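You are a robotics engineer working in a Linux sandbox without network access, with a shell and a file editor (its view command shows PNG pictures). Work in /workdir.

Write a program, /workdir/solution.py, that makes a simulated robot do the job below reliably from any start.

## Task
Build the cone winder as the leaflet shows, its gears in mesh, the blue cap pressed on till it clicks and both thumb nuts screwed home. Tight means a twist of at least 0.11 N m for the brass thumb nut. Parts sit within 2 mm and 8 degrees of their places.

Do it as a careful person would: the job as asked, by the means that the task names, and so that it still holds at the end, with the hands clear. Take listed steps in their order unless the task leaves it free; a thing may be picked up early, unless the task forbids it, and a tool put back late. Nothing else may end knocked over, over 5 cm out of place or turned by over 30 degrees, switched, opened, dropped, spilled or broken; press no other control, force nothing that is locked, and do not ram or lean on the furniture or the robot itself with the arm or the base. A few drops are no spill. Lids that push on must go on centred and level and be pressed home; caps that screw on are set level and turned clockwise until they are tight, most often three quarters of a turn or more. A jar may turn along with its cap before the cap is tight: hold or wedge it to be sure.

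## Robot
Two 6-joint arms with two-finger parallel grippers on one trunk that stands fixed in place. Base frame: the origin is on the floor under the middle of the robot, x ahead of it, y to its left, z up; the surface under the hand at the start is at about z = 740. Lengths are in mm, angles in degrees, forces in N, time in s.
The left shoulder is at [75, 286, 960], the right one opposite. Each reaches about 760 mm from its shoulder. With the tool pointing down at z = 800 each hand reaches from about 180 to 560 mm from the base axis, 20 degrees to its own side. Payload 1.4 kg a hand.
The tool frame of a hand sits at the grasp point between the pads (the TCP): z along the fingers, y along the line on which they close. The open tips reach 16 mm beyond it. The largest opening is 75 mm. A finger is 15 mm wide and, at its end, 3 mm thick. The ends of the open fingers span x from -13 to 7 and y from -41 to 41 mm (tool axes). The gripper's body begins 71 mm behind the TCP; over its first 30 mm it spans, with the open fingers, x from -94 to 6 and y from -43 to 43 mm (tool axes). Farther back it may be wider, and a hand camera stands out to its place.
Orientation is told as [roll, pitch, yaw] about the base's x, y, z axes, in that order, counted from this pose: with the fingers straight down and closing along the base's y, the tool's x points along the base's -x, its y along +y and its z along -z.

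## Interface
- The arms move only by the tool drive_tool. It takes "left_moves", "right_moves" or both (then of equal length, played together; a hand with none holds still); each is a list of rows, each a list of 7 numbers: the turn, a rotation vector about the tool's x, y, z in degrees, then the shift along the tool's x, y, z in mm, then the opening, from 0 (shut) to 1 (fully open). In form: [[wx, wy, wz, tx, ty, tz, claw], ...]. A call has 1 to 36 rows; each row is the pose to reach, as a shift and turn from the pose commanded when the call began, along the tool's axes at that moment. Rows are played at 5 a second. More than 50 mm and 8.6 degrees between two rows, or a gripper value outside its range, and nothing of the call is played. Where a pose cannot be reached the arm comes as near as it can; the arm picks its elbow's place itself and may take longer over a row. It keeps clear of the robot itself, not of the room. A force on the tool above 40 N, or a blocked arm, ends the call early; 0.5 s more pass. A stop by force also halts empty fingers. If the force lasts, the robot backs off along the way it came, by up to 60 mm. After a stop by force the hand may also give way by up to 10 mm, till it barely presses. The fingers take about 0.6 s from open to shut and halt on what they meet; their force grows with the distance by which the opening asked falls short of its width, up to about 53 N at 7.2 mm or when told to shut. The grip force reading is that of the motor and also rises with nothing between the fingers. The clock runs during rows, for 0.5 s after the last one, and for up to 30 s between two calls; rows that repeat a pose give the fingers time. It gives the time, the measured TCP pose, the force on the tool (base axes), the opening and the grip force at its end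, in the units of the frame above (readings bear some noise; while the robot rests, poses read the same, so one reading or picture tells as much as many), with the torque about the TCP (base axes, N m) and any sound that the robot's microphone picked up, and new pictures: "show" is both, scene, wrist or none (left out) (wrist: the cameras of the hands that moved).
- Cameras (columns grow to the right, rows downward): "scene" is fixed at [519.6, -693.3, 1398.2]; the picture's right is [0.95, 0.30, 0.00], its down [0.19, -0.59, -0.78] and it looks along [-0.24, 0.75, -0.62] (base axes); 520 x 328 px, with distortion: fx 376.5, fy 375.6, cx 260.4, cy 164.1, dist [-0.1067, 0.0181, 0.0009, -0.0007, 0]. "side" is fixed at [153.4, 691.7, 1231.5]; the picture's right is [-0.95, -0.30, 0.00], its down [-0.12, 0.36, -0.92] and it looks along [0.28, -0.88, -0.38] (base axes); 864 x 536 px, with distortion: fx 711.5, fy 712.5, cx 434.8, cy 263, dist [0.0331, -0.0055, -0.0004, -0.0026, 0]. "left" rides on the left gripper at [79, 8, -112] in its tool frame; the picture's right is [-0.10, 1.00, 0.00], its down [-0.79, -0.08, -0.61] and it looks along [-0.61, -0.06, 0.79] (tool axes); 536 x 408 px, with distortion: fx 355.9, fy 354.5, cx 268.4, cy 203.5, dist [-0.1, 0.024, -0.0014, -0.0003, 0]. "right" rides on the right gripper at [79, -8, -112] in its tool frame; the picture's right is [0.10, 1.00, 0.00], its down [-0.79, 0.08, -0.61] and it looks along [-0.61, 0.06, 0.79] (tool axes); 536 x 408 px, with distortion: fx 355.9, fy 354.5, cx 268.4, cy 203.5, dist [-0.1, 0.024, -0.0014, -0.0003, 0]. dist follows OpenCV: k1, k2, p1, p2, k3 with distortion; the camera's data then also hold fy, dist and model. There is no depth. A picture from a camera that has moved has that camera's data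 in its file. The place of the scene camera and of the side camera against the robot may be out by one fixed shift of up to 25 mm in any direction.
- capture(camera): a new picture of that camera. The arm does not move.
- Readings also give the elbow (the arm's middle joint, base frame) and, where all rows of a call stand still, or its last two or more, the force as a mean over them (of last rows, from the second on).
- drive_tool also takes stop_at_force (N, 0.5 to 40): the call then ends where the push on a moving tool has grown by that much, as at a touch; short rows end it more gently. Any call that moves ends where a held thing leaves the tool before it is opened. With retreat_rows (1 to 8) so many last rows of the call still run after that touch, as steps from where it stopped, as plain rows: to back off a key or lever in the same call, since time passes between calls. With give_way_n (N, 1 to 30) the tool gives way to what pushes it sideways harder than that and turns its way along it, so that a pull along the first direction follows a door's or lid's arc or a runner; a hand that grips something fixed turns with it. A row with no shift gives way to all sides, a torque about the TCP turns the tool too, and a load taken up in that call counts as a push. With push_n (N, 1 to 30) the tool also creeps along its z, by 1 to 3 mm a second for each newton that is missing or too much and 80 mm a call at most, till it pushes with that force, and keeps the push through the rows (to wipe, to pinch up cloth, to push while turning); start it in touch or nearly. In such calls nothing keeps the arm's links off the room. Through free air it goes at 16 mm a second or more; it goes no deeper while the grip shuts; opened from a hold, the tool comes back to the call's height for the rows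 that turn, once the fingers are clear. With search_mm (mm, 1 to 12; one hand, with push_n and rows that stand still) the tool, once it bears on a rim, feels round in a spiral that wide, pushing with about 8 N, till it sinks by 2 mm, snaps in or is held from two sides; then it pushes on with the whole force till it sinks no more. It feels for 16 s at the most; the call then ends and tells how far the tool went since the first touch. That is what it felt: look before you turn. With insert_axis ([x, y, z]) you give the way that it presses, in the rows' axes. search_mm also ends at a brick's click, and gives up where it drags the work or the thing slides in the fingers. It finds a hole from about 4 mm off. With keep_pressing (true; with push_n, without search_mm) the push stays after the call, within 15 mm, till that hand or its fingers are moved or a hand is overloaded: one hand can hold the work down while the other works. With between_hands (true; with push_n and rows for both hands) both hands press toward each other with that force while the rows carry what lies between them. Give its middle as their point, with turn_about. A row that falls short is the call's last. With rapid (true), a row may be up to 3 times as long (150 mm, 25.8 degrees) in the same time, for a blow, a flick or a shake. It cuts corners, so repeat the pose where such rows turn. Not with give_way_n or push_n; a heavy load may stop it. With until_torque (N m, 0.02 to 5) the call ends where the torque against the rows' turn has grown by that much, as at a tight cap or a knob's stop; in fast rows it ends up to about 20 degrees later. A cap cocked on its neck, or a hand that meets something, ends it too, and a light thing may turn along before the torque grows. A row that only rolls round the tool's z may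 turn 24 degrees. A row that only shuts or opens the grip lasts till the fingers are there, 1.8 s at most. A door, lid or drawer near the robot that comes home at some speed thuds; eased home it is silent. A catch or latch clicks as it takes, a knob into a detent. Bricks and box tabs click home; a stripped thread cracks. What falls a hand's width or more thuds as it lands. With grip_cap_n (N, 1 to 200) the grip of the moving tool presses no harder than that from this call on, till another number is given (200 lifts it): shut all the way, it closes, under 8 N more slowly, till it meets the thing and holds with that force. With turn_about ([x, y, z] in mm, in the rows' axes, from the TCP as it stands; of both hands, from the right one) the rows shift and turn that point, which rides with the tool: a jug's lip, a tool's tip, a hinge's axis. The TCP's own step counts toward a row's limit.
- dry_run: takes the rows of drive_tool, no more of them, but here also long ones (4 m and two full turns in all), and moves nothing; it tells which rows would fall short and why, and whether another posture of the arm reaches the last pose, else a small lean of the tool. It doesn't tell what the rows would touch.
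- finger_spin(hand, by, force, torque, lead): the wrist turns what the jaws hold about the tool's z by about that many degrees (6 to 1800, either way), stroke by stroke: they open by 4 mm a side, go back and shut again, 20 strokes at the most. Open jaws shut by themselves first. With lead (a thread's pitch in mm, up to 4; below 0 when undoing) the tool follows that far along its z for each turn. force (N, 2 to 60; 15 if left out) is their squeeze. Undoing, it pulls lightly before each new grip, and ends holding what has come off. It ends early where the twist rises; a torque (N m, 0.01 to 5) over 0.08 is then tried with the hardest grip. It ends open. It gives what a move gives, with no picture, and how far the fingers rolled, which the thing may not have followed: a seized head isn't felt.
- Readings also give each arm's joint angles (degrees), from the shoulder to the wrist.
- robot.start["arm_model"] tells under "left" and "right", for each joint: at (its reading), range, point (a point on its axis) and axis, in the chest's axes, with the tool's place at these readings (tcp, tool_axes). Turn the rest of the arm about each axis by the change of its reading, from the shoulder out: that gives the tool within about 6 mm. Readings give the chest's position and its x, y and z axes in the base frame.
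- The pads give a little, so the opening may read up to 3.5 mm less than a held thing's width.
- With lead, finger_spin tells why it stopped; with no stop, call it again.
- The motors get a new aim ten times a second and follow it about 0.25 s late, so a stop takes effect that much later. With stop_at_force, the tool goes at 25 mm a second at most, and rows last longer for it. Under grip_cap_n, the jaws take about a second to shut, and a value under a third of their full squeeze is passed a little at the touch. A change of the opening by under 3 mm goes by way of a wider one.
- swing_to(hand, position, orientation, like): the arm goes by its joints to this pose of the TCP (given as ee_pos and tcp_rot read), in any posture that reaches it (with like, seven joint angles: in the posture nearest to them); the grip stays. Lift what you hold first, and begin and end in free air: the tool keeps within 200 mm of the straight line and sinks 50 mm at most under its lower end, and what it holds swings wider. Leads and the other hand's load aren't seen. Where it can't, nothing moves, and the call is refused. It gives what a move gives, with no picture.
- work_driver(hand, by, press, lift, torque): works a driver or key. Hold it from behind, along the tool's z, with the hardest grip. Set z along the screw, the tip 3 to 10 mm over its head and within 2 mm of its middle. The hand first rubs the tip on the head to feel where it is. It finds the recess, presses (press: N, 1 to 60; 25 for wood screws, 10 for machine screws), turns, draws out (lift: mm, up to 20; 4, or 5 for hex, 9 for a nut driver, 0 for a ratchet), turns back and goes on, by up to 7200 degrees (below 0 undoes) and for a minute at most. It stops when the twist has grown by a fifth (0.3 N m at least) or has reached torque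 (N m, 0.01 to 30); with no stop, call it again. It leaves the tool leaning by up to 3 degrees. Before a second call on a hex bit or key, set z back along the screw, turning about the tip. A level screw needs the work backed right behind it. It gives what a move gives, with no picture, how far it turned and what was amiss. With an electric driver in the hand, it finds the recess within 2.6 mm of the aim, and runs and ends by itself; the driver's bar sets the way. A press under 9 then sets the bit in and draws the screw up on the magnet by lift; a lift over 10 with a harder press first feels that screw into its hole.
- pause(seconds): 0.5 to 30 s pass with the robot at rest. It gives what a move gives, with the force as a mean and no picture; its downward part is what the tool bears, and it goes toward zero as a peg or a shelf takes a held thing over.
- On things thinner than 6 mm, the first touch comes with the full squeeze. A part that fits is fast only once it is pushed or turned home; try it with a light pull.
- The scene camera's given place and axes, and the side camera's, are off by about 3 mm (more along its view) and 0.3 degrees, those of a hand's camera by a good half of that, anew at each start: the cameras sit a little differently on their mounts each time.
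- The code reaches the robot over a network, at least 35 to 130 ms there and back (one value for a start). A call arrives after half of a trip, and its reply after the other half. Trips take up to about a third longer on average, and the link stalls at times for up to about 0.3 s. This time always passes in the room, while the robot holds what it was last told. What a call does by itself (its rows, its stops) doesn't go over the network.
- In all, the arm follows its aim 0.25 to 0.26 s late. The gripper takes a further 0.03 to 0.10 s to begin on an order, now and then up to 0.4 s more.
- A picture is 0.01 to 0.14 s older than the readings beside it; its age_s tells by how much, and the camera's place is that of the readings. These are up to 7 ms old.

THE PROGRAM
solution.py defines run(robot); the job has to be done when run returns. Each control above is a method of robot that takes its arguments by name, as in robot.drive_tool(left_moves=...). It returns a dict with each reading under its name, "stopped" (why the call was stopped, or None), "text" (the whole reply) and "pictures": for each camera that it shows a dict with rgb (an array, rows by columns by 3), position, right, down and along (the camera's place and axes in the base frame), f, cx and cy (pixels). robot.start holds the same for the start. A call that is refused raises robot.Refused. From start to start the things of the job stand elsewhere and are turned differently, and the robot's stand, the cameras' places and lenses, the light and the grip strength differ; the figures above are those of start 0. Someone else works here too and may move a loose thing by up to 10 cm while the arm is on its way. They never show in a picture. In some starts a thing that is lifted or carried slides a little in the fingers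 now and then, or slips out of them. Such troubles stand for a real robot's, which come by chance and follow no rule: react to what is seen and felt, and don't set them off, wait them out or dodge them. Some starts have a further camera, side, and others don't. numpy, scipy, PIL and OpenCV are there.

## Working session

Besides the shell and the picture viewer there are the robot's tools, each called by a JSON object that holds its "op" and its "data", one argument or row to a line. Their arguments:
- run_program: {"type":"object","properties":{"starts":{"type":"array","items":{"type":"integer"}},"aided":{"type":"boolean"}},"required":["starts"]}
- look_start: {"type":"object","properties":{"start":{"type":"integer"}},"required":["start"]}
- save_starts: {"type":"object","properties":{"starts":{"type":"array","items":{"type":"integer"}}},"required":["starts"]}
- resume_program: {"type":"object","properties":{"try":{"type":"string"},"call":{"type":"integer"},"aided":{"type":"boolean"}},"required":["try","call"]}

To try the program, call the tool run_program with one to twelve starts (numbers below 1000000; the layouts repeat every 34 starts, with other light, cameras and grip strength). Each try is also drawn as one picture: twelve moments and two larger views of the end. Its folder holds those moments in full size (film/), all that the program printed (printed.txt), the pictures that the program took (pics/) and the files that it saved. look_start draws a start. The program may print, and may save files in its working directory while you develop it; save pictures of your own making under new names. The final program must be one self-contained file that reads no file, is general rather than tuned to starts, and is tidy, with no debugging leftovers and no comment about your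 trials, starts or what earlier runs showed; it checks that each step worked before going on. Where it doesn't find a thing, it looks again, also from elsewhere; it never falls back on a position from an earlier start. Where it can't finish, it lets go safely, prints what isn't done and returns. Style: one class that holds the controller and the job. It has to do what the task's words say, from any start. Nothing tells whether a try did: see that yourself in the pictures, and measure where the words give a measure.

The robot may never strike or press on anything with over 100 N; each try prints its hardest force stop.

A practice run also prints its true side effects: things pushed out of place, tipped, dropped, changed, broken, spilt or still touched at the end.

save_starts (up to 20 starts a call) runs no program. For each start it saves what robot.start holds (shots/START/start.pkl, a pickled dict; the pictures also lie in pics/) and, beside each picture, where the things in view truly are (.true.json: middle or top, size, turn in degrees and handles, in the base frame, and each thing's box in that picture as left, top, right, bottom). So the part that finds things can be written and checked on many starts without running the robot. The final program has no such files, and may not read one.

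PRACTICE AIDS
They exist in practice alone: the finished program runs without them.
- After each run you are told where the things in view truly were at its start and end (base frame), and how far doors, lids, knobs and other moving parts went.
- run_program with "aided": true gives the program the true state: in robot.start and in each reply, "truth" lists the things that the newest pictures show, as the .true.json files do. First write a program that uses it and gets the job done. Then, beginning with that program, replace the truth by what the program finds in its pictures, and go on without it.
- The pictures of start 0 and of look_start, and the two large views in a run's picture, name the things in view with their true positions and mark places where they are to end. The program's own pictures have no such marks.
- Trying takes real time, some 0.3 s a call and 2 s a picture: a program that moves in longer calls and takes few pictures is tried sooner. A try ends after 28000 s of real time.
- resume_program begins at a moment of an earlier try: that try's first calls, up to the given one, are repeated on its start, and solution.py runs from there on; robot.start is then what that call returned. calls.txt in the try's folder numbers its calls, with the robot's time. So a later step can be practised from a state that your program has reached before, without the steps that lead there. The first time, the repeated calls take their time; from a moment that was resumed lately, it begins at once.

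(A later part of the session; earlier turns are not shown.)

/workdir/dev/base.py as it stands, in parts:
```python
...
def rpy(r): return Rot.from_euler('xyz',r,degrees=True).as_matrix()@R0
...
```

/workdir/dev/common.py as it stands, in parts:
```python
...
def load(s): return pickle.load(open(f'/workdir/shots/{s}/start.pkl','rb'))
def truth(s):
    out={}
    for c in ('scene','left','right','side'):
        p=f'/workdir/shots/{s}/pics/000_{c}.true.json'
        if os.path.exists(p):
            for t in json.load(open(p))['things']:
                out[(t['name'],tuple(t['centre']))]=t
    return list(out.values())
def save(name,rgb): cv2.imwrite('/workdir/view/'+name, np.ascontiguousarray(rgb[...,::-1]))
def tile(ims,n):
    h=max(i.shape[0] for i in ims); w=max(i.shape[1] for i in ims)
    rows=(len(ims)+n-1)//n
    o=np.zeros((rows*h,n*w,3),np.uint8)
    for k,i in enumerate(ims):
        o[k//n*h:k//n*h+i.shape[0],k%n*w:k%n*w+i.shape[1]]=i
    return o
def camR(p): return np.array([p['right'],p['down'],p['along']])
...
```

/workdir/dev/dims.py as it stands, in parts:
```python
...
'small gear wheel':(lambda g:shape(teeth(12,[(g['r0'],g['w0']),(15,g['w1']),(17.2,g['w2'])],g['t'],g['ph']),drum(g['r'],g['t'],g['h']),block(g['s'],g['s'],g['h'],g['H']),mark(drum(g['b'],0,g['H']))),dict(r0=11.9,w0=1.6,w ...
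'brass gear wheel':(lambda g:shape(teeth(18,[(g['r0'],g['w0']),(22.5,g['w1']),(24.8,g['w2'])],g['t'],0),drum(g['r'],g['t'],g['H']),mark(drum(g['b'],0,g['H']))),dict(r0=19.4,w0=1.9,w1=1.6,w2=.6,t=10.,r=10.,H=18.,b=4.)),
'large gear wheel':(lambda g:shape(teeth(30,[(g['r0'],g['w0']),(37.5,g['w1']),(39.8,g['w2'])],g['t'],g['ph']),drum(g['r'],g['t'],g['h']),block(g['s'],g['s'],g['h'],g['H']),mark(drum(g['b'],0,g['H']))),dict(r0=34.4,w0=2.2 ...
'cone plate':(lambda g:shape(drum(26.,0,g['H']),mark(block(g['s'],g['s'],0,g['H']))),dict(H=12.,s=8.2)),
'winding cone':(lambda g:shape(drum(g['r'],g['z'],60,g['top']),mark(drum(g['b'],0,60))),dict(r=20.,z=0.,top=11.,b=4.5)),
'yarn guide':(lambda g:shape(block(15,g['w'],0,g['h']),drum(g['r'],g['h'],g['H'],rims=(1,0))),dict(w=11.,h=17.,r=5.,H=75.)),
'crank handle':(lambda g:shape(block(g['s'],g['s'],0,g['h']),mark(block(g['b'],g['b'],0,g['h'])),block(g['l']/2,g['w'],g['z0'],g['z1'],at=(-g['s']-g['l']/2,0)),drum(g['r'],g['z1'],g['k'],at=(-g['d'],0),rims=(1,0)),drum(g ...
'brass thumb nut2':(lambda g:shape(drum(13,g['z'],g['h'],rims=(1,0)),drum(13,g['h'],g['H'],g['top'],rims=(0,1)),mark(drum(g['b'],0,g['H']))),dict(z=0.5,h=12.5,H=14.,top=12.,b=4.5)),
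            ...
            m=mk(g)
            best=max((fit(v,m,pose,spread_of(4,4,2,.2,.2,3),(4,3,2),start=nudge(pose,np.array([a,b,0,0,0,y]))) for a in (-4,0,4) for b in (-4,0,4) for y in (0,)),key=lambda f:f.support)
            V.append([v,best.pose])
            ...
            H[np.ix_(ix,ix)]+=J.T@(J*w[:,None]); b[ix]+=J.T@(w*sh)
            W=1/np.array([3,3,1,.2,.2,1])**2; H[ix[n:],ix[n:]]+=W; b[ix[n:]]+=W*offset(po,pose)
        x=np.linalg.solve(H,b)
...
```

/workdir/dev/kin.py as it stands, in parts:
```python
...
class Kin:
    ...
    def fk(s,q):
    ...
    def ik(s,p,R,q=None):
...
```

```bash
cd /workdir; cat dev/cal.py dev/calq.py; cat dev/ba2.py | head -40
```

```text
from ba import *
L=pickle.load(open('../runs/004_start0/log.pkl','rb'))
V=[(list(r['pictures'])[0],list(r['pictures'].values())[0],r,c) for t,c,r in L if r['pictures']]
g,poses=pickle.load(open('ba2.pkl','rb')); d=load(0)
def orth(R): u,_,vt=np.linalg.svd(R); return u@vt
def grav(K,q):
    p,R,J=K.fk(q)
    # joint points
    Rm=K.C.copy(); t=K.c.copy(); P=[];A=[]
    for i in range(6):
        pp=Rm@K.pt[i]+t; a=Rm@K.ax[i]; P.append(pp);A.append(a); D=cv2.Rodrigues(a*np.radians(q[i]-K.at[i]))[0]; Rm=D@Rm; t=D@(t-pp)+pp
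    com=[P[0],(P[1]+P[2])/2,(P[2]+P[3])/2,P[4],P[5],p+R@[-35,0,-110]]; m=[0,1.2,1.,.45,.4,.7]
    return np.array([sum(A[j]@np.cross(com[k]-P[j],[0,0,-9.81*m[k]]) for k in range(j,6)) for j in range(6)])/1000
for name,use in (('off',0),('off+sag',1),('off+sag+dir',2),('off+sag+dir+scale',3)):
  for h in ('right','left'):
    K=Kin(d,h); D=[]
    for i,(hh,p,r,c) in enumerate(V):
        if hh!=h: continue
        qr=np.array(r[h+'_joint angles'])[[0,1,3,4,5,6]]; pr=np.array(r[h+'_ee_pos']); Rr=rpy(r[h+'_tcp_rot'])
        q=K.ik(pr,Rr,qr); qc=K.ik(*c[h],qr)
        D.append((q,grav(K,q),qc-q,Rr.T@(p['position']-pr),Rr.T@orth(camR(p)).T,poses[i]))
    ct=np.mean([x[3] for x in D],0); cR=orth(np.mean([x[4] for x in D],0))
    def err(x):
        out=[]
        for q,tau,dq,_,_,(R,t) in D:
            p,Rt,_=K.fk(q+x[:6]+(use>0)*x[6:12]*tau+(use>1)*x[12:18]*np.tanh(dq/.15))
            Rc=Rt@cR@cv2.Rodrigues(np.radians(x[18:21]))[0]; pc=p+Rt@(ct+x[21:24])
            Dm=R.T@Rc.T
            tt=t*(1+x[27]*(use>2)/100)
            out.append(np.r_[np.degrees(cv2.Rodrigues(Dm)[0].ravel()),tt+x[24:27]+(470,-30,752)+Dm@(p-pc)-p])
        return np.array(out)
    f=lambda x:np.r_[(err(x)/[.1,.1,.1,.3,.3,.3]).ravel(),x[:6]/2,x[6:12]/.5,x[12:18]/.3,x[18:21]/.17,x[21:24]/1.7,x[24:27]/(10,10,.5),x[27]]
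    x=least_squares(f,np.zeros(28),loss='soft_l1').x; e=err(x)
    print(name,h,'rms',np.sqrt((e**2).mean(0)),'\n  off',x[:6],'sag',x[6:12],'dir',x[12:18],'\n  cam',x[18:24],'base',x[24:])
    if use==3: print(ct,'\n',cR.round(5).tolist()); print(np.c_[e,[x[1] for x in D]])
# true camera poses for start 0 from the fitted arm model
from ba import *
def orth(R): u,_,vt=np.linalg.svd(R); return u@vt
src=open('cal.py').read(); exec(src[src.index('def grav'):src.index('for name,use')])
d0=load(0)
def fitcal():
    L=pickle.load(open('../runs/004_start0/log.pkl','rb'))
    V=[(list(r['pictures'])[0],list(r['pictures'].values())[0],r,c) for t,c,r in L if r['pictures']]
    g,poses=pickle.load(open('ba2.pkl','rb')); D={'left':[],'right':[]}; K={h:Kin(d0,h) for h in D}
    for i,(h,p,r,c) in enumerate(V): D[h].append(state(K[h],h,p,r,c)+(poses[i],))
    def f(x):
        o=[(x[48:51]-(-2.8*0,0,0))/(10,10,.3)]
        for j,h in enumerate(D):
            y=x[24*j:24*j+24]
            for s in D[h]:
                Rc,pc,p,_=true(K[h],y,s); R,t=s[-1]; Dm=R.T@Rc
                o.append(np.r_[np.degrees(cv2.Rodrigues(Dm)[0].ravel())/.1,(t+x[48:51]+(470,-30,752)+Dm@(p-pc)-p)/.3])
            o.append(y/np.r_[[1.]*6,[.5]*6,[.3]*6,[.17]*3,[1.7]*3])
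        return np.concatenate(o)
    x=least_squares(f,np.zeros(51),loss='soft_l1').x; print(x); pickle.dump(x,open('cal0.pkl','wb'))
def state(K,h,p,r,c):
    qr=np.array(r[h+'_joint angles'])[[0,1,3,4,5,6]]; pr=np.array(r[h+'_ee_pos']); Rr=rpy(r[h+'_tcp_rot'])
    q=K.ik(pr,Rr,qr); qc=K.ik(*c[h],qr)
    return (q,grav(K,q),qc-q,Rr.T@(p['position']-pr),Rr.T@orth(camR(p)).T)
def true(K,x,s):
    q,tau,dq,ct,cR=s[:5]
    p,Rt,_=K.fk(q+x[:6]+x[6:12]*tau+x[12:18]*np.tanh(dq/.15))
    return (Rt@cR@cv2.Rodrigues(np.radians(x[18:21]))[0]).T,p+Rt@(ct+x[21:24]),p,Rt
def truecam(h,p,r,c):
    x=pickle.load(open('cal0.pkl','rb')); K=Kin(d0,h); j=['left','right'].index(h)
    return true(K,x[24*j:24*j+24],state(K,h,p,r,c))
if __name__=='__main__':
    fitcal()
    L=pickle.load(open('../runs/005_start0/log.pkl','rb'))
    t,c,r=[l for l in L if l[0]=='side'][1]; p=r['pictures']['right']; R,pc,_,_=truecam('right',p,r,c)
    _,_,pl,Rl=truecam('left',d0['pictures']['left'],r,c); print(pl,r['left_finger_gap'])
    s=.125; xs=np.arange(30,-110,-s); zs=np.arange(-100,30,s); X,Z=np.meshgrid(xs,zs)
    uv=proj(p,np.stack([X,X*0-r['left_finger_gap']/2-2,Z],-1)@Rl.T+pl,R,pc).astype(np.float32)
    im=cv2.remap(p['rgb'],uv[...,0],uv[...,1],cv2.INTER_CUBIC); im=np.clip(255*(im/255.)**.55,0,255).astype(np.uint8)
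    for x in range(-100,30,10): cv2.line(im,(int((30-x)/s),0),(int((30-x)/s),2000),(255,0,0)); cv2.putText(im,str(x),(int((30-x)/s),12),0,.45,(255,255,0))
    for z in range(-90,30,10): cv2.line(im,(0,int((z+100)/s)),(2000,int((z+100)/s)),(255,0,0)); cv2.putText(im,str(z),(0,int((z+100)/s)),0,.45,(255,255,0))
    save('a.png',im)
from ba import *
import ba
L=pickle.load(open('../runs/004_start0/log.pkl','rb'))
V=[(list(r['pictures'])[0],list(r['pictures'].values())[0],r) for t,c,r in L if r['pictures']]
O=np.array([470,-30,752.])
g,poses=pickle.load(open('ba.pkl','rb')); g.update(h3=121,h1=61,h2=29,df=0.,dcx=0.,dcy=0.,dk=0.,dfy=0.)
def cam(p,g):
    q=dict(p); q['f']=p['f']+g['df']; q['fy']=p['fy']+g['df']+g['dfy']; q['cx']=p['cx']+g['dcx']; q['cy']=p['cy']+g['dcy']; q['dist']=p['dist']+np.array([g['dk']/100,0,0,0,0]); return q
import sys
for stage in (0,1):
  free=[k for k in g if k not in ('y1','y3','pzb') and (stage or k[0]!='d')]; nf=len(free)
  for rng in (6,5,4,3,3,2.5,2.5) if stage==0 else (2.5,2.5,2.5):
    M=[measure(cam(p,g),h,g,*poses[i],rng) for i,(h,p,r) in enumerate(V)]
    for it in range(3):
        H=np.eye(nf+6*len(V))*.01; b=np.zeros(len(H))
        for i,(h,p,r) in enumerate(V):
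            R,t=poses[i]; e=res(cam(p,g),g,R,t,M[i],t); J=[]
            for k in free: gg=dict(g); gg[k]+=.01; J.append((res(cam(p,gg),gg,R,t,M[i],t)-e)/.01)
            for k in range(6): J.append((res(cam(p,g),g,*pose(np.eye(6)[k]*.01,R,t),M[i],t)-e)/.01)
            J=np.array(J).T; w=1/(1+(e/(rng/6))**2); ix=np.r_[:nf,nf+6*i:nf+6*i+6]
            H[np.ix_(ix,ix)]+=J.T@(J*w[:,None]); b[ix]-=J.T@(w*e)
        x=np.linalg.solve(H,b)
        for k,d in zip(free,x): g[k]+=d
        poses=[pose(x[nf+6*i:][:6],*poses[i]) for i in range(len(V))]
  print({k:round(float(v),2) for k,v in g.items()})
  if stage==0: pickle.dump((g,poses),open('ba2.pkl','wb'))
  for i,(h,p,r) in enumerate(V):
    R,t=poses[i]; m=measure(cam(p,g),h,g,R,t,2.5); e=res(cam(p,g),g,R,t,m,t)[m[2]>0]
    D=R.T@camR(p); tcp=t+O+D@(np.array(r[h+'_ee_pos'])-p['position'])
    if stage==0: print(i,h,(m[2]>0).sum(),'%.2f'%np.median(np.abs(e)),np.degrees(cv2.Rodrigues(D)[0].ravel()),t+O-p['position'],tcp-r[h+'_ee_pos'])
save('a.png',tile([draw(cam(V[i][1],g),g,*poses[i],measure(cam(V[i][1],g),V[i][0],g,*poses[i],2.5))[200:,100:900] for i in (9,12,14,25)],2))
```

View /workdir/start0/pics/000_scene.png

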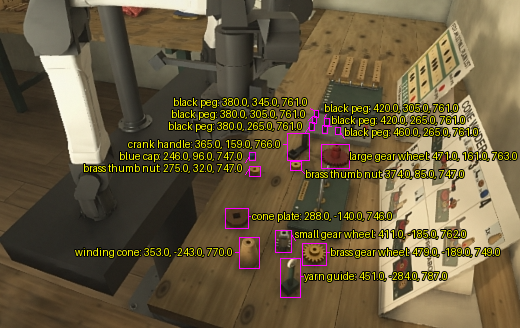

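View /workdir/start0/pics/000_side.png

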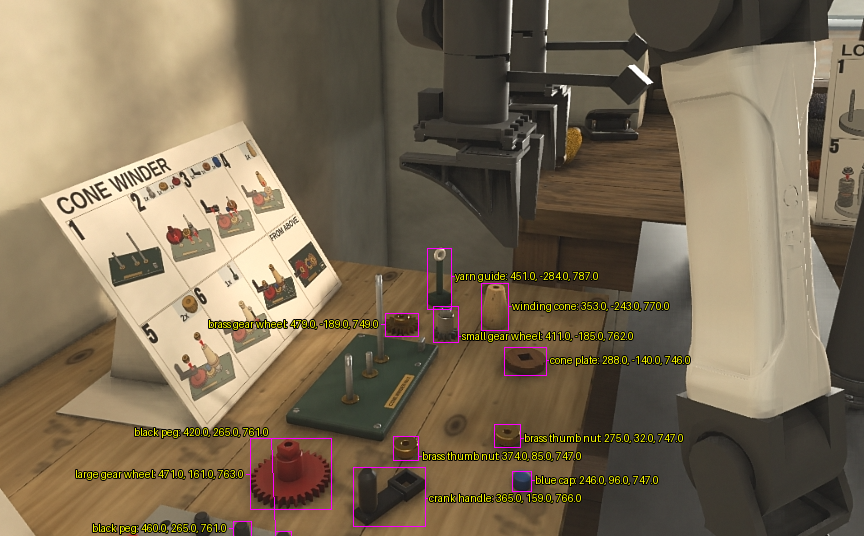

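```bash
cd /workdir/dev; cat > lag.py <<'E'
from kin import *
np.set_printoptions(precision=2,suppress=True,linewidth=170)
d=load(0)
print(d['arm_model']['right'])
for h in ('right','left'):
    K=Kin(d,h); D=[]
    for run in ('004','005'):
        L=pickle.load(open(f'../runs/{run}_start0/log.pkl','rb'))
        for n,(t,c,r) in enumerate(L):
            if h+'_ee_pos' not in r: continue
            if run=='005' and t=='blue cap': break
            qr=np.array(r[h+'_joint angles'])[[0,1,3,4,5,6]]; q=K.ik(np.array(r[h+'_ee_pos']),rpy(r[h+'_tcp_rot']),qr); qc=K.ik(*c[h],qr)
            if qc is None or q is None: continue
            J=K.fk(q)[2]; J[:3]/=1000
            D.append(np.r_[qc-q,-J.T@np.r_[r[h+'_force'],r[h+'_moment']],qr-q])
    D=np.array(D); print(h,len(D))
    for j in range(6):
        a,b=D[:,j],D[:,6+j]; k=np.abs(a)<2; s=np.polyfit(a[k],b[k],1); e=b/s[0]-a
        print(j,'Nm/deg',s,'resid deg',np.median(np.abs(e))*1.48,e[k].std(),'joint read-ik',D[:,12+j].std())
E
python lag.py; python - <<'E'
import sys; sys.path.insert(0,'/workdir/dev')
from common import *
d=load(0)
a=cv2.resize(d['pictures']['scene']['rgb'],None,fx=2.5,fy=2.5,interpolation=cv2.INTER_CUBIC); a=np.clip(255*(a/255.)**.55,0,255).astype(np.uint8)
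b=np.clip(255*(d['pictures']['side']['rgb']/255.)**.6,0,255).astype(np.uint8)
save('a.png',tile([a,b],1))
E
```

```text
{'at': [22.79, 1.96, 0.0, 94.04, 83.66, 89.57, 22.73], 'range': [[-148.0, 173.0], [-88.0, 118.0], [0.0, 0.0], [2.0, 175.0], [-88.0, 88.0], [2.0, 178.0], [-118.0, 118.0]], 'point': [[60.0, -300.0, -40.9], [78.4, -292.2, 0.0], [78.4, -292.2, 0.0], [86.8, -288.7, 263.8], [317.2, -191.9, 297.9], [354.0, -176.5, 224.1], [317.7, -191.5, 188.6]], 'axis': [[0.0, 0.0, 1.0], [-0.3873, 0.922, 0.0], [0.0, 0.0, 0.0], [-0.3873, 0.922, 0.0], [-0.3873, 0.922, 0.0], [-0.9219, -0.3873, -0.0058], [0.0024, 0.0091, -1.0]], 'slides': [False, False, False, False, False, False, False], 'tcp': [274.0, -190.3, 57.5], 'tool_axes': [[-1.0, -0.0011, -0.0024], [-0.0011, 1.0, 0.0091], [0.0024, 0.0091, -1.0]]}
right 252
0 Nm/deg [ 0.28 -0.03] resid deg 0.7171261046243602 0.6662929805095494 joint read-ik 0.03906007406427889
1 Nm/deg [-0.16 -0.07] resid deg 1.744585637699595 2.119866438666105 joint read-ik 0.042813011116294236
2 Nm/deg [ 0.93 -0.08] resid deg 0.5656582992451379 0.4698223889234585 joint read-ik 0.05918912125088505
3 Nm/deg [-0.68 -0.06] resid deg 0.7169693566809399 0.5340891305869057 joint read-ik 0.0544467524657446
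4 Nm/deg [-0.02  0.02] resid deg 5.812628969155358 5.396629768483102 joint read-ik 0.04463236970753666
5 Nm/deg [ 0.07 -0.01] resid deg 0.6060445411954776 0.6305195245506089 joint read-ik 0.04915973792803055
left 252
0 Nm/deg [ 0.51 -0.07] resid deg 0.3030397640579781 0.2982176782409841 joint read-ik 0.040721869522182604
1 Nm/deg [-0.09  0.02] resid deg 1.431920839988902 2.8154460814423166 joint read-ik 0.0569058893091368
2 Nm/deg [ 0.89 -0.12] resid deg 0.32474090670575945 0.33842588036716215 joint read-ik 0.07772446689398399
3 Nm/deg [-0.76 -0.17] resid deg 0.32621785803006387 0.3220959963996186 joint read-ik 0.041577785117812426
4 Nm/deg [-0.08 -0.01] resid deg 1.308555202514172 1.2223802482170623 joint read-ik 0.03714828346196028
5 Nm/deg [ 0.11 -0.02] resid deg 0.4614909164371512 0.41681888365126374 joint read-ik 0.04780171062082614
```

View /workdir/view/a.png

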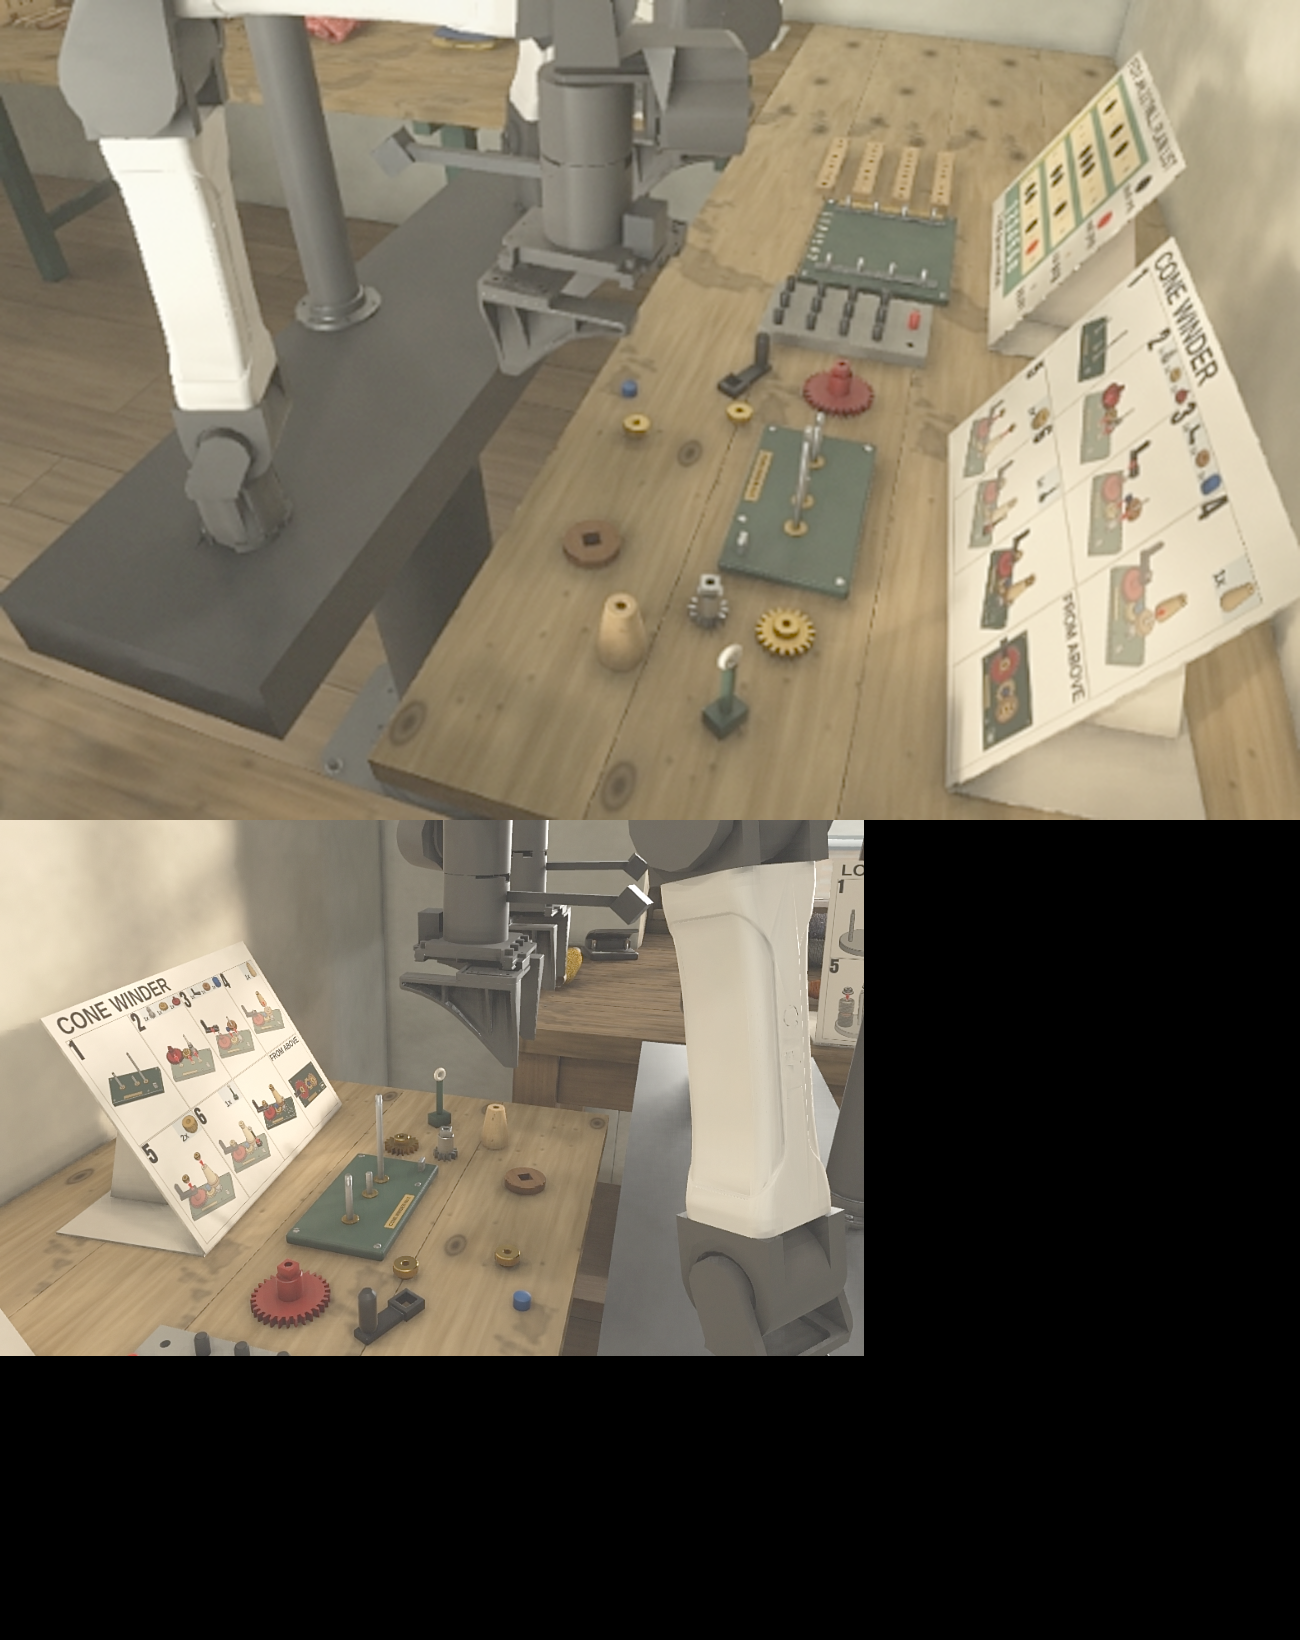

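```bash
cd /workdir/dev; python - <<'E'
from common import *
np.set_printoptions(precision=1,suppress=True,linewidth=170)
d=load(0)
def ray(p,u):
    K=np.array([[p['f'],0,p['cx']],[0,p['fy'],p['cy']],[0,0,1]]); n=cv2.undistortPoints(np.array([[u]],float),K,np.array(p['dist'],float)).ravel()
    return camR(p).T@np.r_[n,1]
def at(p,u,z): r=ray(p,u); return p['position']+r*(z-p['position'][2])/r[2]
S=d['pictures']['scene']; D=d['pictures']['side']
for z in (870,893,910):
    print(z,at(S,(104,274),z),at(S,(1,240),z),at(S,(180,160),z),at(D,(641,222),z),at(D,(597,530),z),'pole',at(S,(135,122),z),'arm',at(S,(98,212),z))
for z in (830,850,860): print(z,at(S,(112.5,295),z))
print('table',at(S,(148,305),740),at(S,(235,170),740),at(D,(608,295),740),at(D,(563,530),740))
print('leaflet',at(S,(380,316),740),at(S,(380,174),740),at(D,(206,434),740),at(D,(341,286),740))
def tri(u,v):
    a,b=ray(S,u),ray(D,v); t=np.linalg.lstsq(np.c_[a,-b],D['position']-S['position'],rcond=None)[0]; return S['position']+a*t[0],D['position']+b*t[1]
print(tri((469,95),(42,198)),tri((520,240),(244,122)))
print('cam R',tri((157,61),(638,47)), d['pictures']['right']['position'])
print('pegboard',at(S,(303,132),752),at(S,(371,141),752))
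E
sed -i 's/best=max((fit(v,m,pose,spread_of(4,4,2,.2,.2,3),(4,3,2),start=nudge(pose,np.array(\[a,b,0,0,0,y\]))) for a in (-4,0,4) for b in (-4,0,4) for y in (0,)),key=lambda f:f.support)/best=max((fit(v,m,nudge(pose,np.array([a,b,0,0,0,y])),spread_of(4,4,1.5,.2,.2,3),(4,3,2)) for a in range(-16,8,3) for b in range(-9,10,3) for y in (0,)),key=lambda f:f.support)/; s/b\[ix\[n:\]\]+=W\*offset(po,pose)/b[ix[n:]]+=W*offset(po,pose)*[0,0,1,1,1,1]/' dims.py; time python dims.py
```

```text
870 [ 157.8 -423.1  870. ] [ -76.8 -426.2  870. ] [ 137.4 -101.5  870. ] [ 162.9 -395.3  870. ] [162.6 287.  870. ] pole [-55.4  11.1 870. ] arm [  58.1 -302.8  870. ]
893 [ 173.5 -434.9  893. ] [ -50.8 -437.9  893. ] [ 154.  -127.3  893. ] [ 162.3 -326.2  893. ] [162.  312.7 893. ] pole [-30.3 -19.6 893. ] arm [  78.2 -319.8  893. ]
910 [ 185.2 -443.6  910. ] [ -31.6 -446.5  910. ] [ 166.3 -146.3  910. ] [ 161.8 -275.1  910. ] [161.6 331.7 910. ] pole [-11.8 -42.2 910. ] arm [  93.  -332.3  910. ]
830 [ 170.3 -434.7  830. ]
850 [ 182.6 -443.8  850. ]
860 [ 188.8 -448.3  860. ]
table [ 194.2 -389.7  740. ] [209.6  49.7 740. ] [ 200.9 -396.9  740. ] [196.5 151.2 740. ]
leaflet [ 625.6 -277.6  740. ] [595.1 154.  740. ] [606.2 122.  740. ] [ 630.7 -298.6  740. ]
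(array([ 743. ,  145.5, 1015.3]), array([ 742. ,  145.1, 1013.7])) (array([ 766.9, -277. , 1007.4]), array([ 768.8, -276.2, 1009.5]))
cam R (array([ 181.7, -190.9, 1153. ]), array([ 187.2, -190.1, 1147. ])) [ 194.  -199.8 1129. ]
pegboard [350.1 274.3 752. ] [557.5 290.3 752. ]
small gear wheel {'r0': 11.58, 'w0': 1.97, 'w1': 1.67, 'w2': 0.66, 't': 9.16, 'ph': -0.36, 'r': 11.09, 'h': 32.16, 's': 7.68, 'H': 42.17, 'b': 3.92}
    [-8.31 -0.56  0.07 -0.02 -0.02  0.09] 0.54
    [-9.02 -3.62 -0.83 -0.03  0.02 -0.19] 0.62
brass gear wheel {'r0': 19.72, 'w0': 1.53, 'w1': 2.49, 'w2': 0.41, 't': 9.92, 'r': 9.88, 'H': 18.69, 'b': 4.01}
    [-7.45 -1.38  0.02 -0.02 -0.    0.08] 0.26
    [-10.26  -3.52   0.29  -0.04   0.02   0.01] 0.46
large gear wheel {'r0': 34.05, 'w0': 1.95, 'w1': 1.65, 'w2': 0.72, 't': 8.52, 'ph': 0.1, 'r': 12.1, 'h': 32.68, 's': 7.96, 'H': 43.91, 'b': 4.15}
    [-7.33 -0.63  0.16  0.24  0.03  0.12] 0.68
    [-8.05 -0.66 -2.1   0.06  0.26  0.36] 0.67
cone plate {'H': 12.41, 's': 8.18}
    [-10.12   1.62  -0.19   0.01   0.07   0.1 ] 0.50
    [-8.6  -0.18 -1.11 -0.03  0.1  -0.05] 0.49
winding cone {'r': 20.33, 'z': 1.41, 'top': 10.94, 'b': 5.05}
    [-8.78 -5.25  0.11 -0.03 -0.   -0.  ] 0.34
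    [-12.18  -2.92  -0.71   0.    -0.02   0.  ] 0.29
yarn guide {'w': 10.67, 'h': 17.07, 'r': 5.17, 'H': 75.0}
    [-8.69 -2.67  0.1  -0.02 -0.01  0.28] 0.62
    [-10.79  -1.98  -0.27  -0.06   0.04   0.25] 0.55
    [-10.15  -6.46  -0.16  -0.06  -0.08  -0.18] 0.59
crank handle {'s': 12.98, 'h': 11.58, 'b': 8.14, 'l': 47.8, 'w': 9.19, 'z0': 0.41, 'z1': 7.65, 'r': 7.51, 'k': 48.09, 'd': 53.71, 'H': 52.83, 'top': 5.19}
    [-8.86  1.52 -0.02  0.02  0.03 -0.23] 0.49
    [-9.39  4.75 -1.44 -0.02  0.05  0.42] 0.43
    [-10.4    0.07   0.85   0.01  -0.01  -0.01] 0.42
brass thumb nut2 {'z': 1.21, 'h': 12.42, 'H': 12.88, 'top': 12.6, 'b': 4.73}
    [-6.71  0.55  0.02 -0.01 -0.01 -0.  ] 0.45
    [-7.52  2.21 -0.27  0.02  0.01  0.  ] 0.49
blue cap {'H': 12.89}
    [-9.7   3.37  0.25 -0.   -0.01 -0.  ] 0.73
real	0m13.472s
user	0m12.890s
sys	0m0.526s
```

View /workdir/view/a.png

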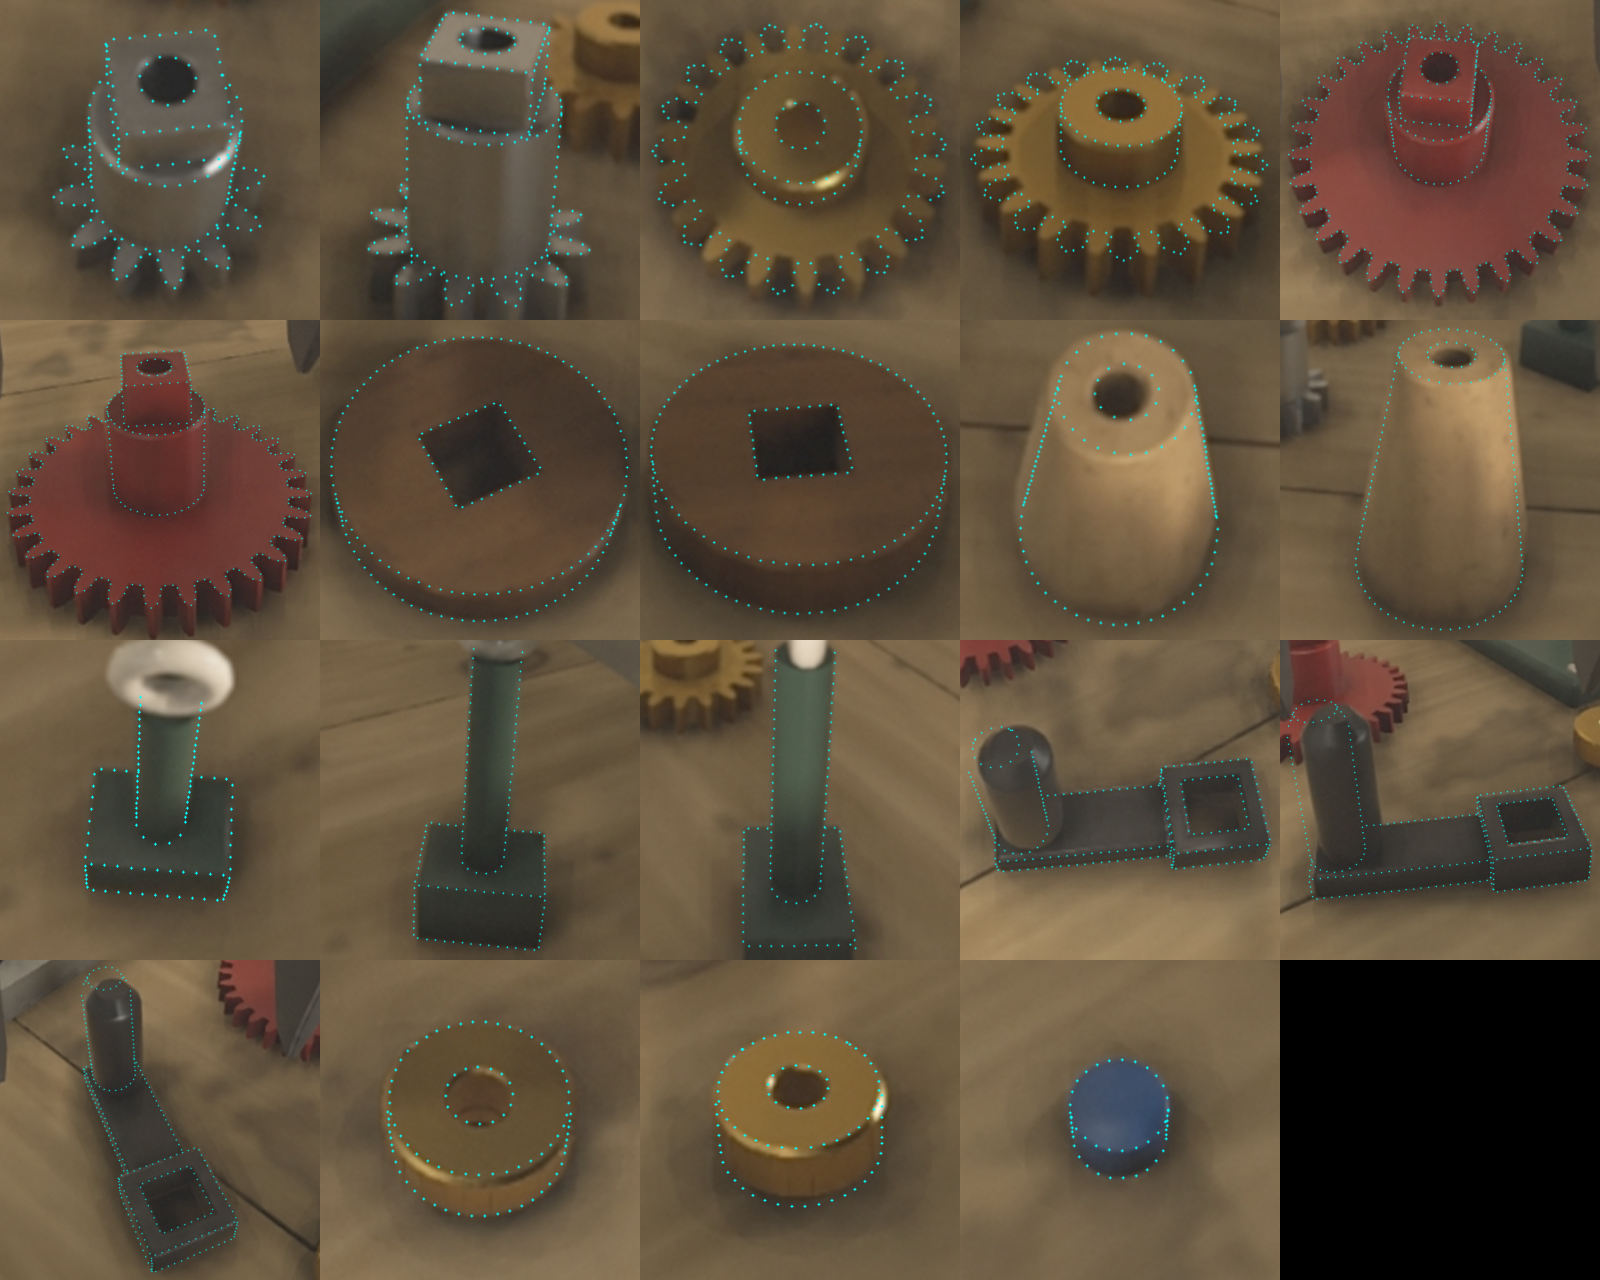

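```bash
cd /workdir/dev; python - <<'E'
from common import *
import collections
S=collections.defaultdict(set)
for s in range(34):
    for t in truth(s): S[t['name']].add((tuple(t['size']),t['centre'][2]))
for k,v in S.items(): print(k,sorted(v)[:4],len(v))
print(truth(0)[0])
E
python - <<'E'
import re
s=open('/workdir/dev/dims.py').read()
s=s.replace("(24.8,g['w2'])],g['t'],0)","(24.8,g['w2'])],g['t'],g['ph'])").replace("w2=.6,t=10.,r=10.","w2=.6,t=9.,ph=10.,r=10.")
s=s.replace("r=8.,k=48.,d=54.,H=53.,top=5.","r=8.3,k=48.,d=51.,H=52.5,top=5.").replace("l=49.","l=48.")
s=s.replace("dict(r=20.,z=0.,top=11.,b=4.5)","dict(r=20.,z=5.,top=11.5,b=4.2)")
s=s.replace("[3,3,1,.2,.2,1]","[3,3,4,.2,.2,1]")
open('/workdir/dev/dims.py','w').write(s)
E
cd /workdir/dev; python dims.py
```

```text
large gear wheel [((80.0, 79.0, 46.0), 763.0)] 1
brass gear wheel [((49.0, 50.0, 19.0), 749.0)] 1
small gear wheel [((34.0, 34.0, 44.0), 762.0)] 1
crank handle [((76.0, 27.0, 53.0), 766.0)] 1
cone plate [((53.0, 53.0, 12.0), 746.0)] 1
winding cone [((40.0, 40.0, 60.0), 770.0)] 1
yarn guide [((30.0, 22.0, 94.0), 787.0)] 1
brass thumb nut [((27.0, 27.0, 15.0), 747.0)] 1
blue cap [((18.0, 18.0, 14.0), 747.0)] 1
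black peg [((13.0, 13.0, 33.0), 761.0)] 1
{'name': 'large gear wheel', 'centre': [471.0, 161.0, 763.0], 'size': [80.0, 79.0, 46.0], 'yaw': -103.0, 'tilt': 0, 'foot_top_z': [740.0, 785.0], 'box': [250, 438, 331, 509]}
small gear wheel {'r0': 11.63, 'w0': 1.98, 'w1': 1.7, 'w2': 0.73, 't': 9.41, 'ph': -0.37, 'r': 11.15, 'h': 32.58, 's': 7.73, 'H': 42.67, 'b': 3.94}
    [-7.94 -0.57 -0.96 -0.02 -0.03  0.1 ] 0.54
    [-8.16 -3.29 -1.8  -0.03  0.02 -0.19] 0.62
brass gear wheel {'r0': 19.07, 'w0': 2.0, 'w1': 1.67, 'w2': 0.77, 't': 8.77, 'ph': 10.01, 'r': 10.16, 'H': 17.83, 'b': 4.13}
    [-6.34 -0.84 -1.51 -0.03 -0.01  0.07] 0.56
    [-7.   -2.31 -1.71 -0.09  0.05 -0.06] 0.78
large gear wheel {'r0': 34.09, 'w0': 1.96, 'w1': 1.66, 'w2': 0.76, 't': 9.62, 'ph': 0.09, 'r': 12.11, 'h': 33.81, 's': 7.98, 'H': 45.01, 'b': 4.16}
    [-7.27 -0.63 -1.06  0.24  0.03  0.13] 0.69
    [-7.8  -0.73 -3.42  0.06  0.25  0.36] 0.67
cone plate {'H': 12.79, 's': 8.21}
    [-9.86  1.63 -0.98  0.    0.06  0.12] 0.51
    [-8.01  0.07 -2.14 -0.01  0.03 -0.07] 0.50
winding cone {'r': 20.87, 'z': 5.52, 'top': 11.79, 'b': 3.93}
    [-8.85 -4.42 -0.58 -0.   -0.02 -0.  ] 0.44
    [-15.66  -3.26   0.48  -0.07   0.01   0.  ] 0.45
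yarn guide {'w': 10.79, 'h': 17.43, 'r': 5.25, 'H': 75.0}
    [-8.4  -2.84 -0.95 -0.01 -0.02  0.27] 0.63
    [-8.7  -3.6  -3.15 -0.17  0.1   0.34] 0.64
    [-9.24 -5.35 -2.21 -0.06 -0.08 -0.12] 0.59
crank handle {'s': 13.07, 'h': 11.78, 'b': 8.36, 'l': 47.66, 'w': 8.99, 'z0': 0.2, 'z1': 7.97, 'r': 8.55, 'k': 47.14, 'd': 50.34, 'H': 52.51, 'top': 4.81}
    [-8.84  1.45 -0.08  0.09  0.04 -0.16] 0.59
    [-7.9   3.41 -3.49 -0.1   0.02  0.38] 0.59
    [-9.6   0.51 -1.49  0.01  0.03 -0.86] 0.47
brass thumb nut2 {'z': 1.0, 'h': 12.65, 'H': 13.12, 'top': 12.62, 'b': 4.63}
    [-6.26  0.24 -0.86 -0.    0.    0.  ] 0.40
    [-7.14  1.91 -1.    0.01 -0.01  0.  ] 0.51
blue cap {'H': 12.53}
    [-10.24   3.74   2.02  -0.    -0.01  -0.  ] 0.76
```

View /workdir/view/a.png

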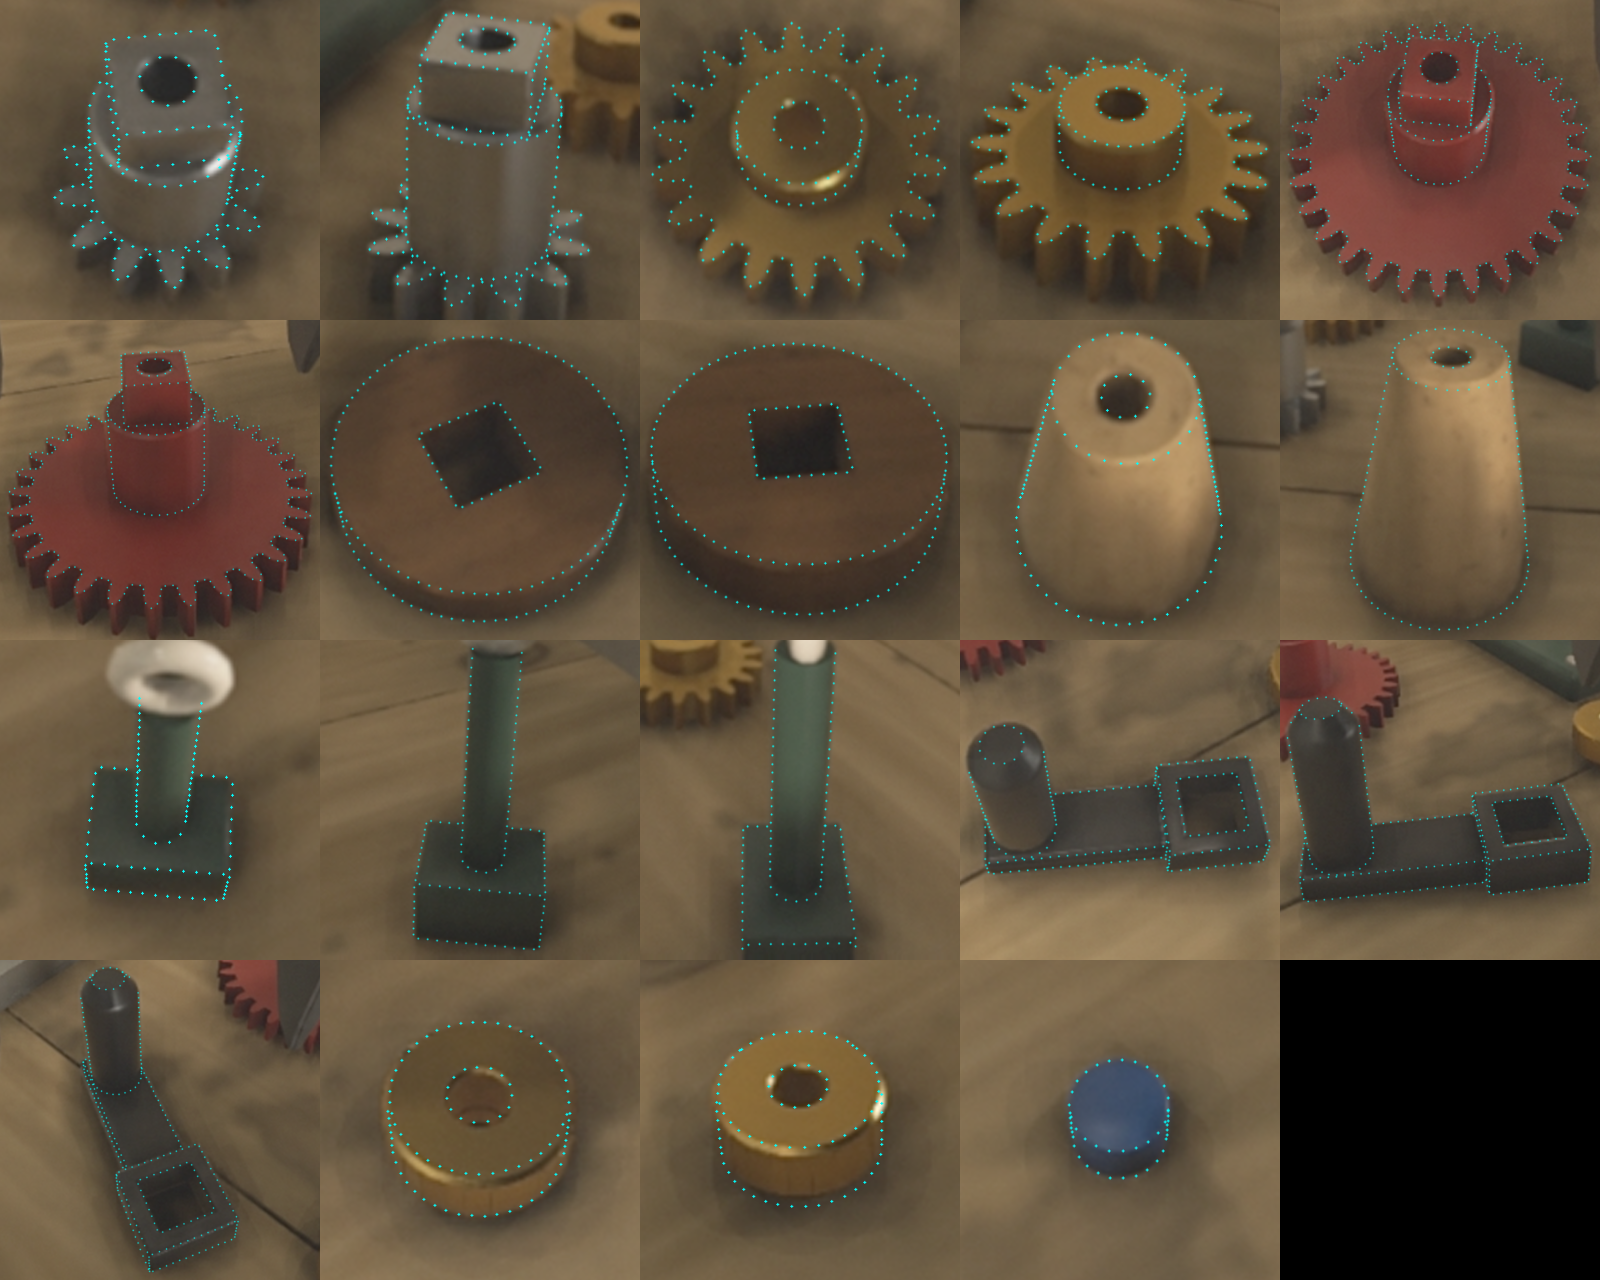

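```bash
cd /workdir/dev; python - <<'E'
from common import *
L=pickle.load(open('../runs/005_start0/log.pkl','rb'))
F=[r for t,c,r in L if t=='fing']
g=lambda a:np.clip(255*(a/255.)**.6,0,255).astype(np.uint8)
ims=[g(F[i]['pictures']['right']['rgb'])[::-1,::-1] for i in range(4)]
S=[r for t,c,r in L if t=='side']
ims+=[g(r['pictures']['right']['rgb'])[::-1,::-1] for r in S]
save('a.png',tile(ims,3))
print([r['right_finger_gap'] for r in F[:4]],[r['left_finger_gap'] for r in F[4:]])
p=[r for t,c,r in L if t=='cap'][0]['pictures']['side']['rgb']
save('b.png',g(cv2.resize(p[50:400,330:800],None,fx=3,fy=3,interpolation=cv2.INTER_CUBIC)))
E
```

```text
[74.9, 49.7, 24.7, 0.0] [74.7, 50.0, 25.3, 0.0]
```

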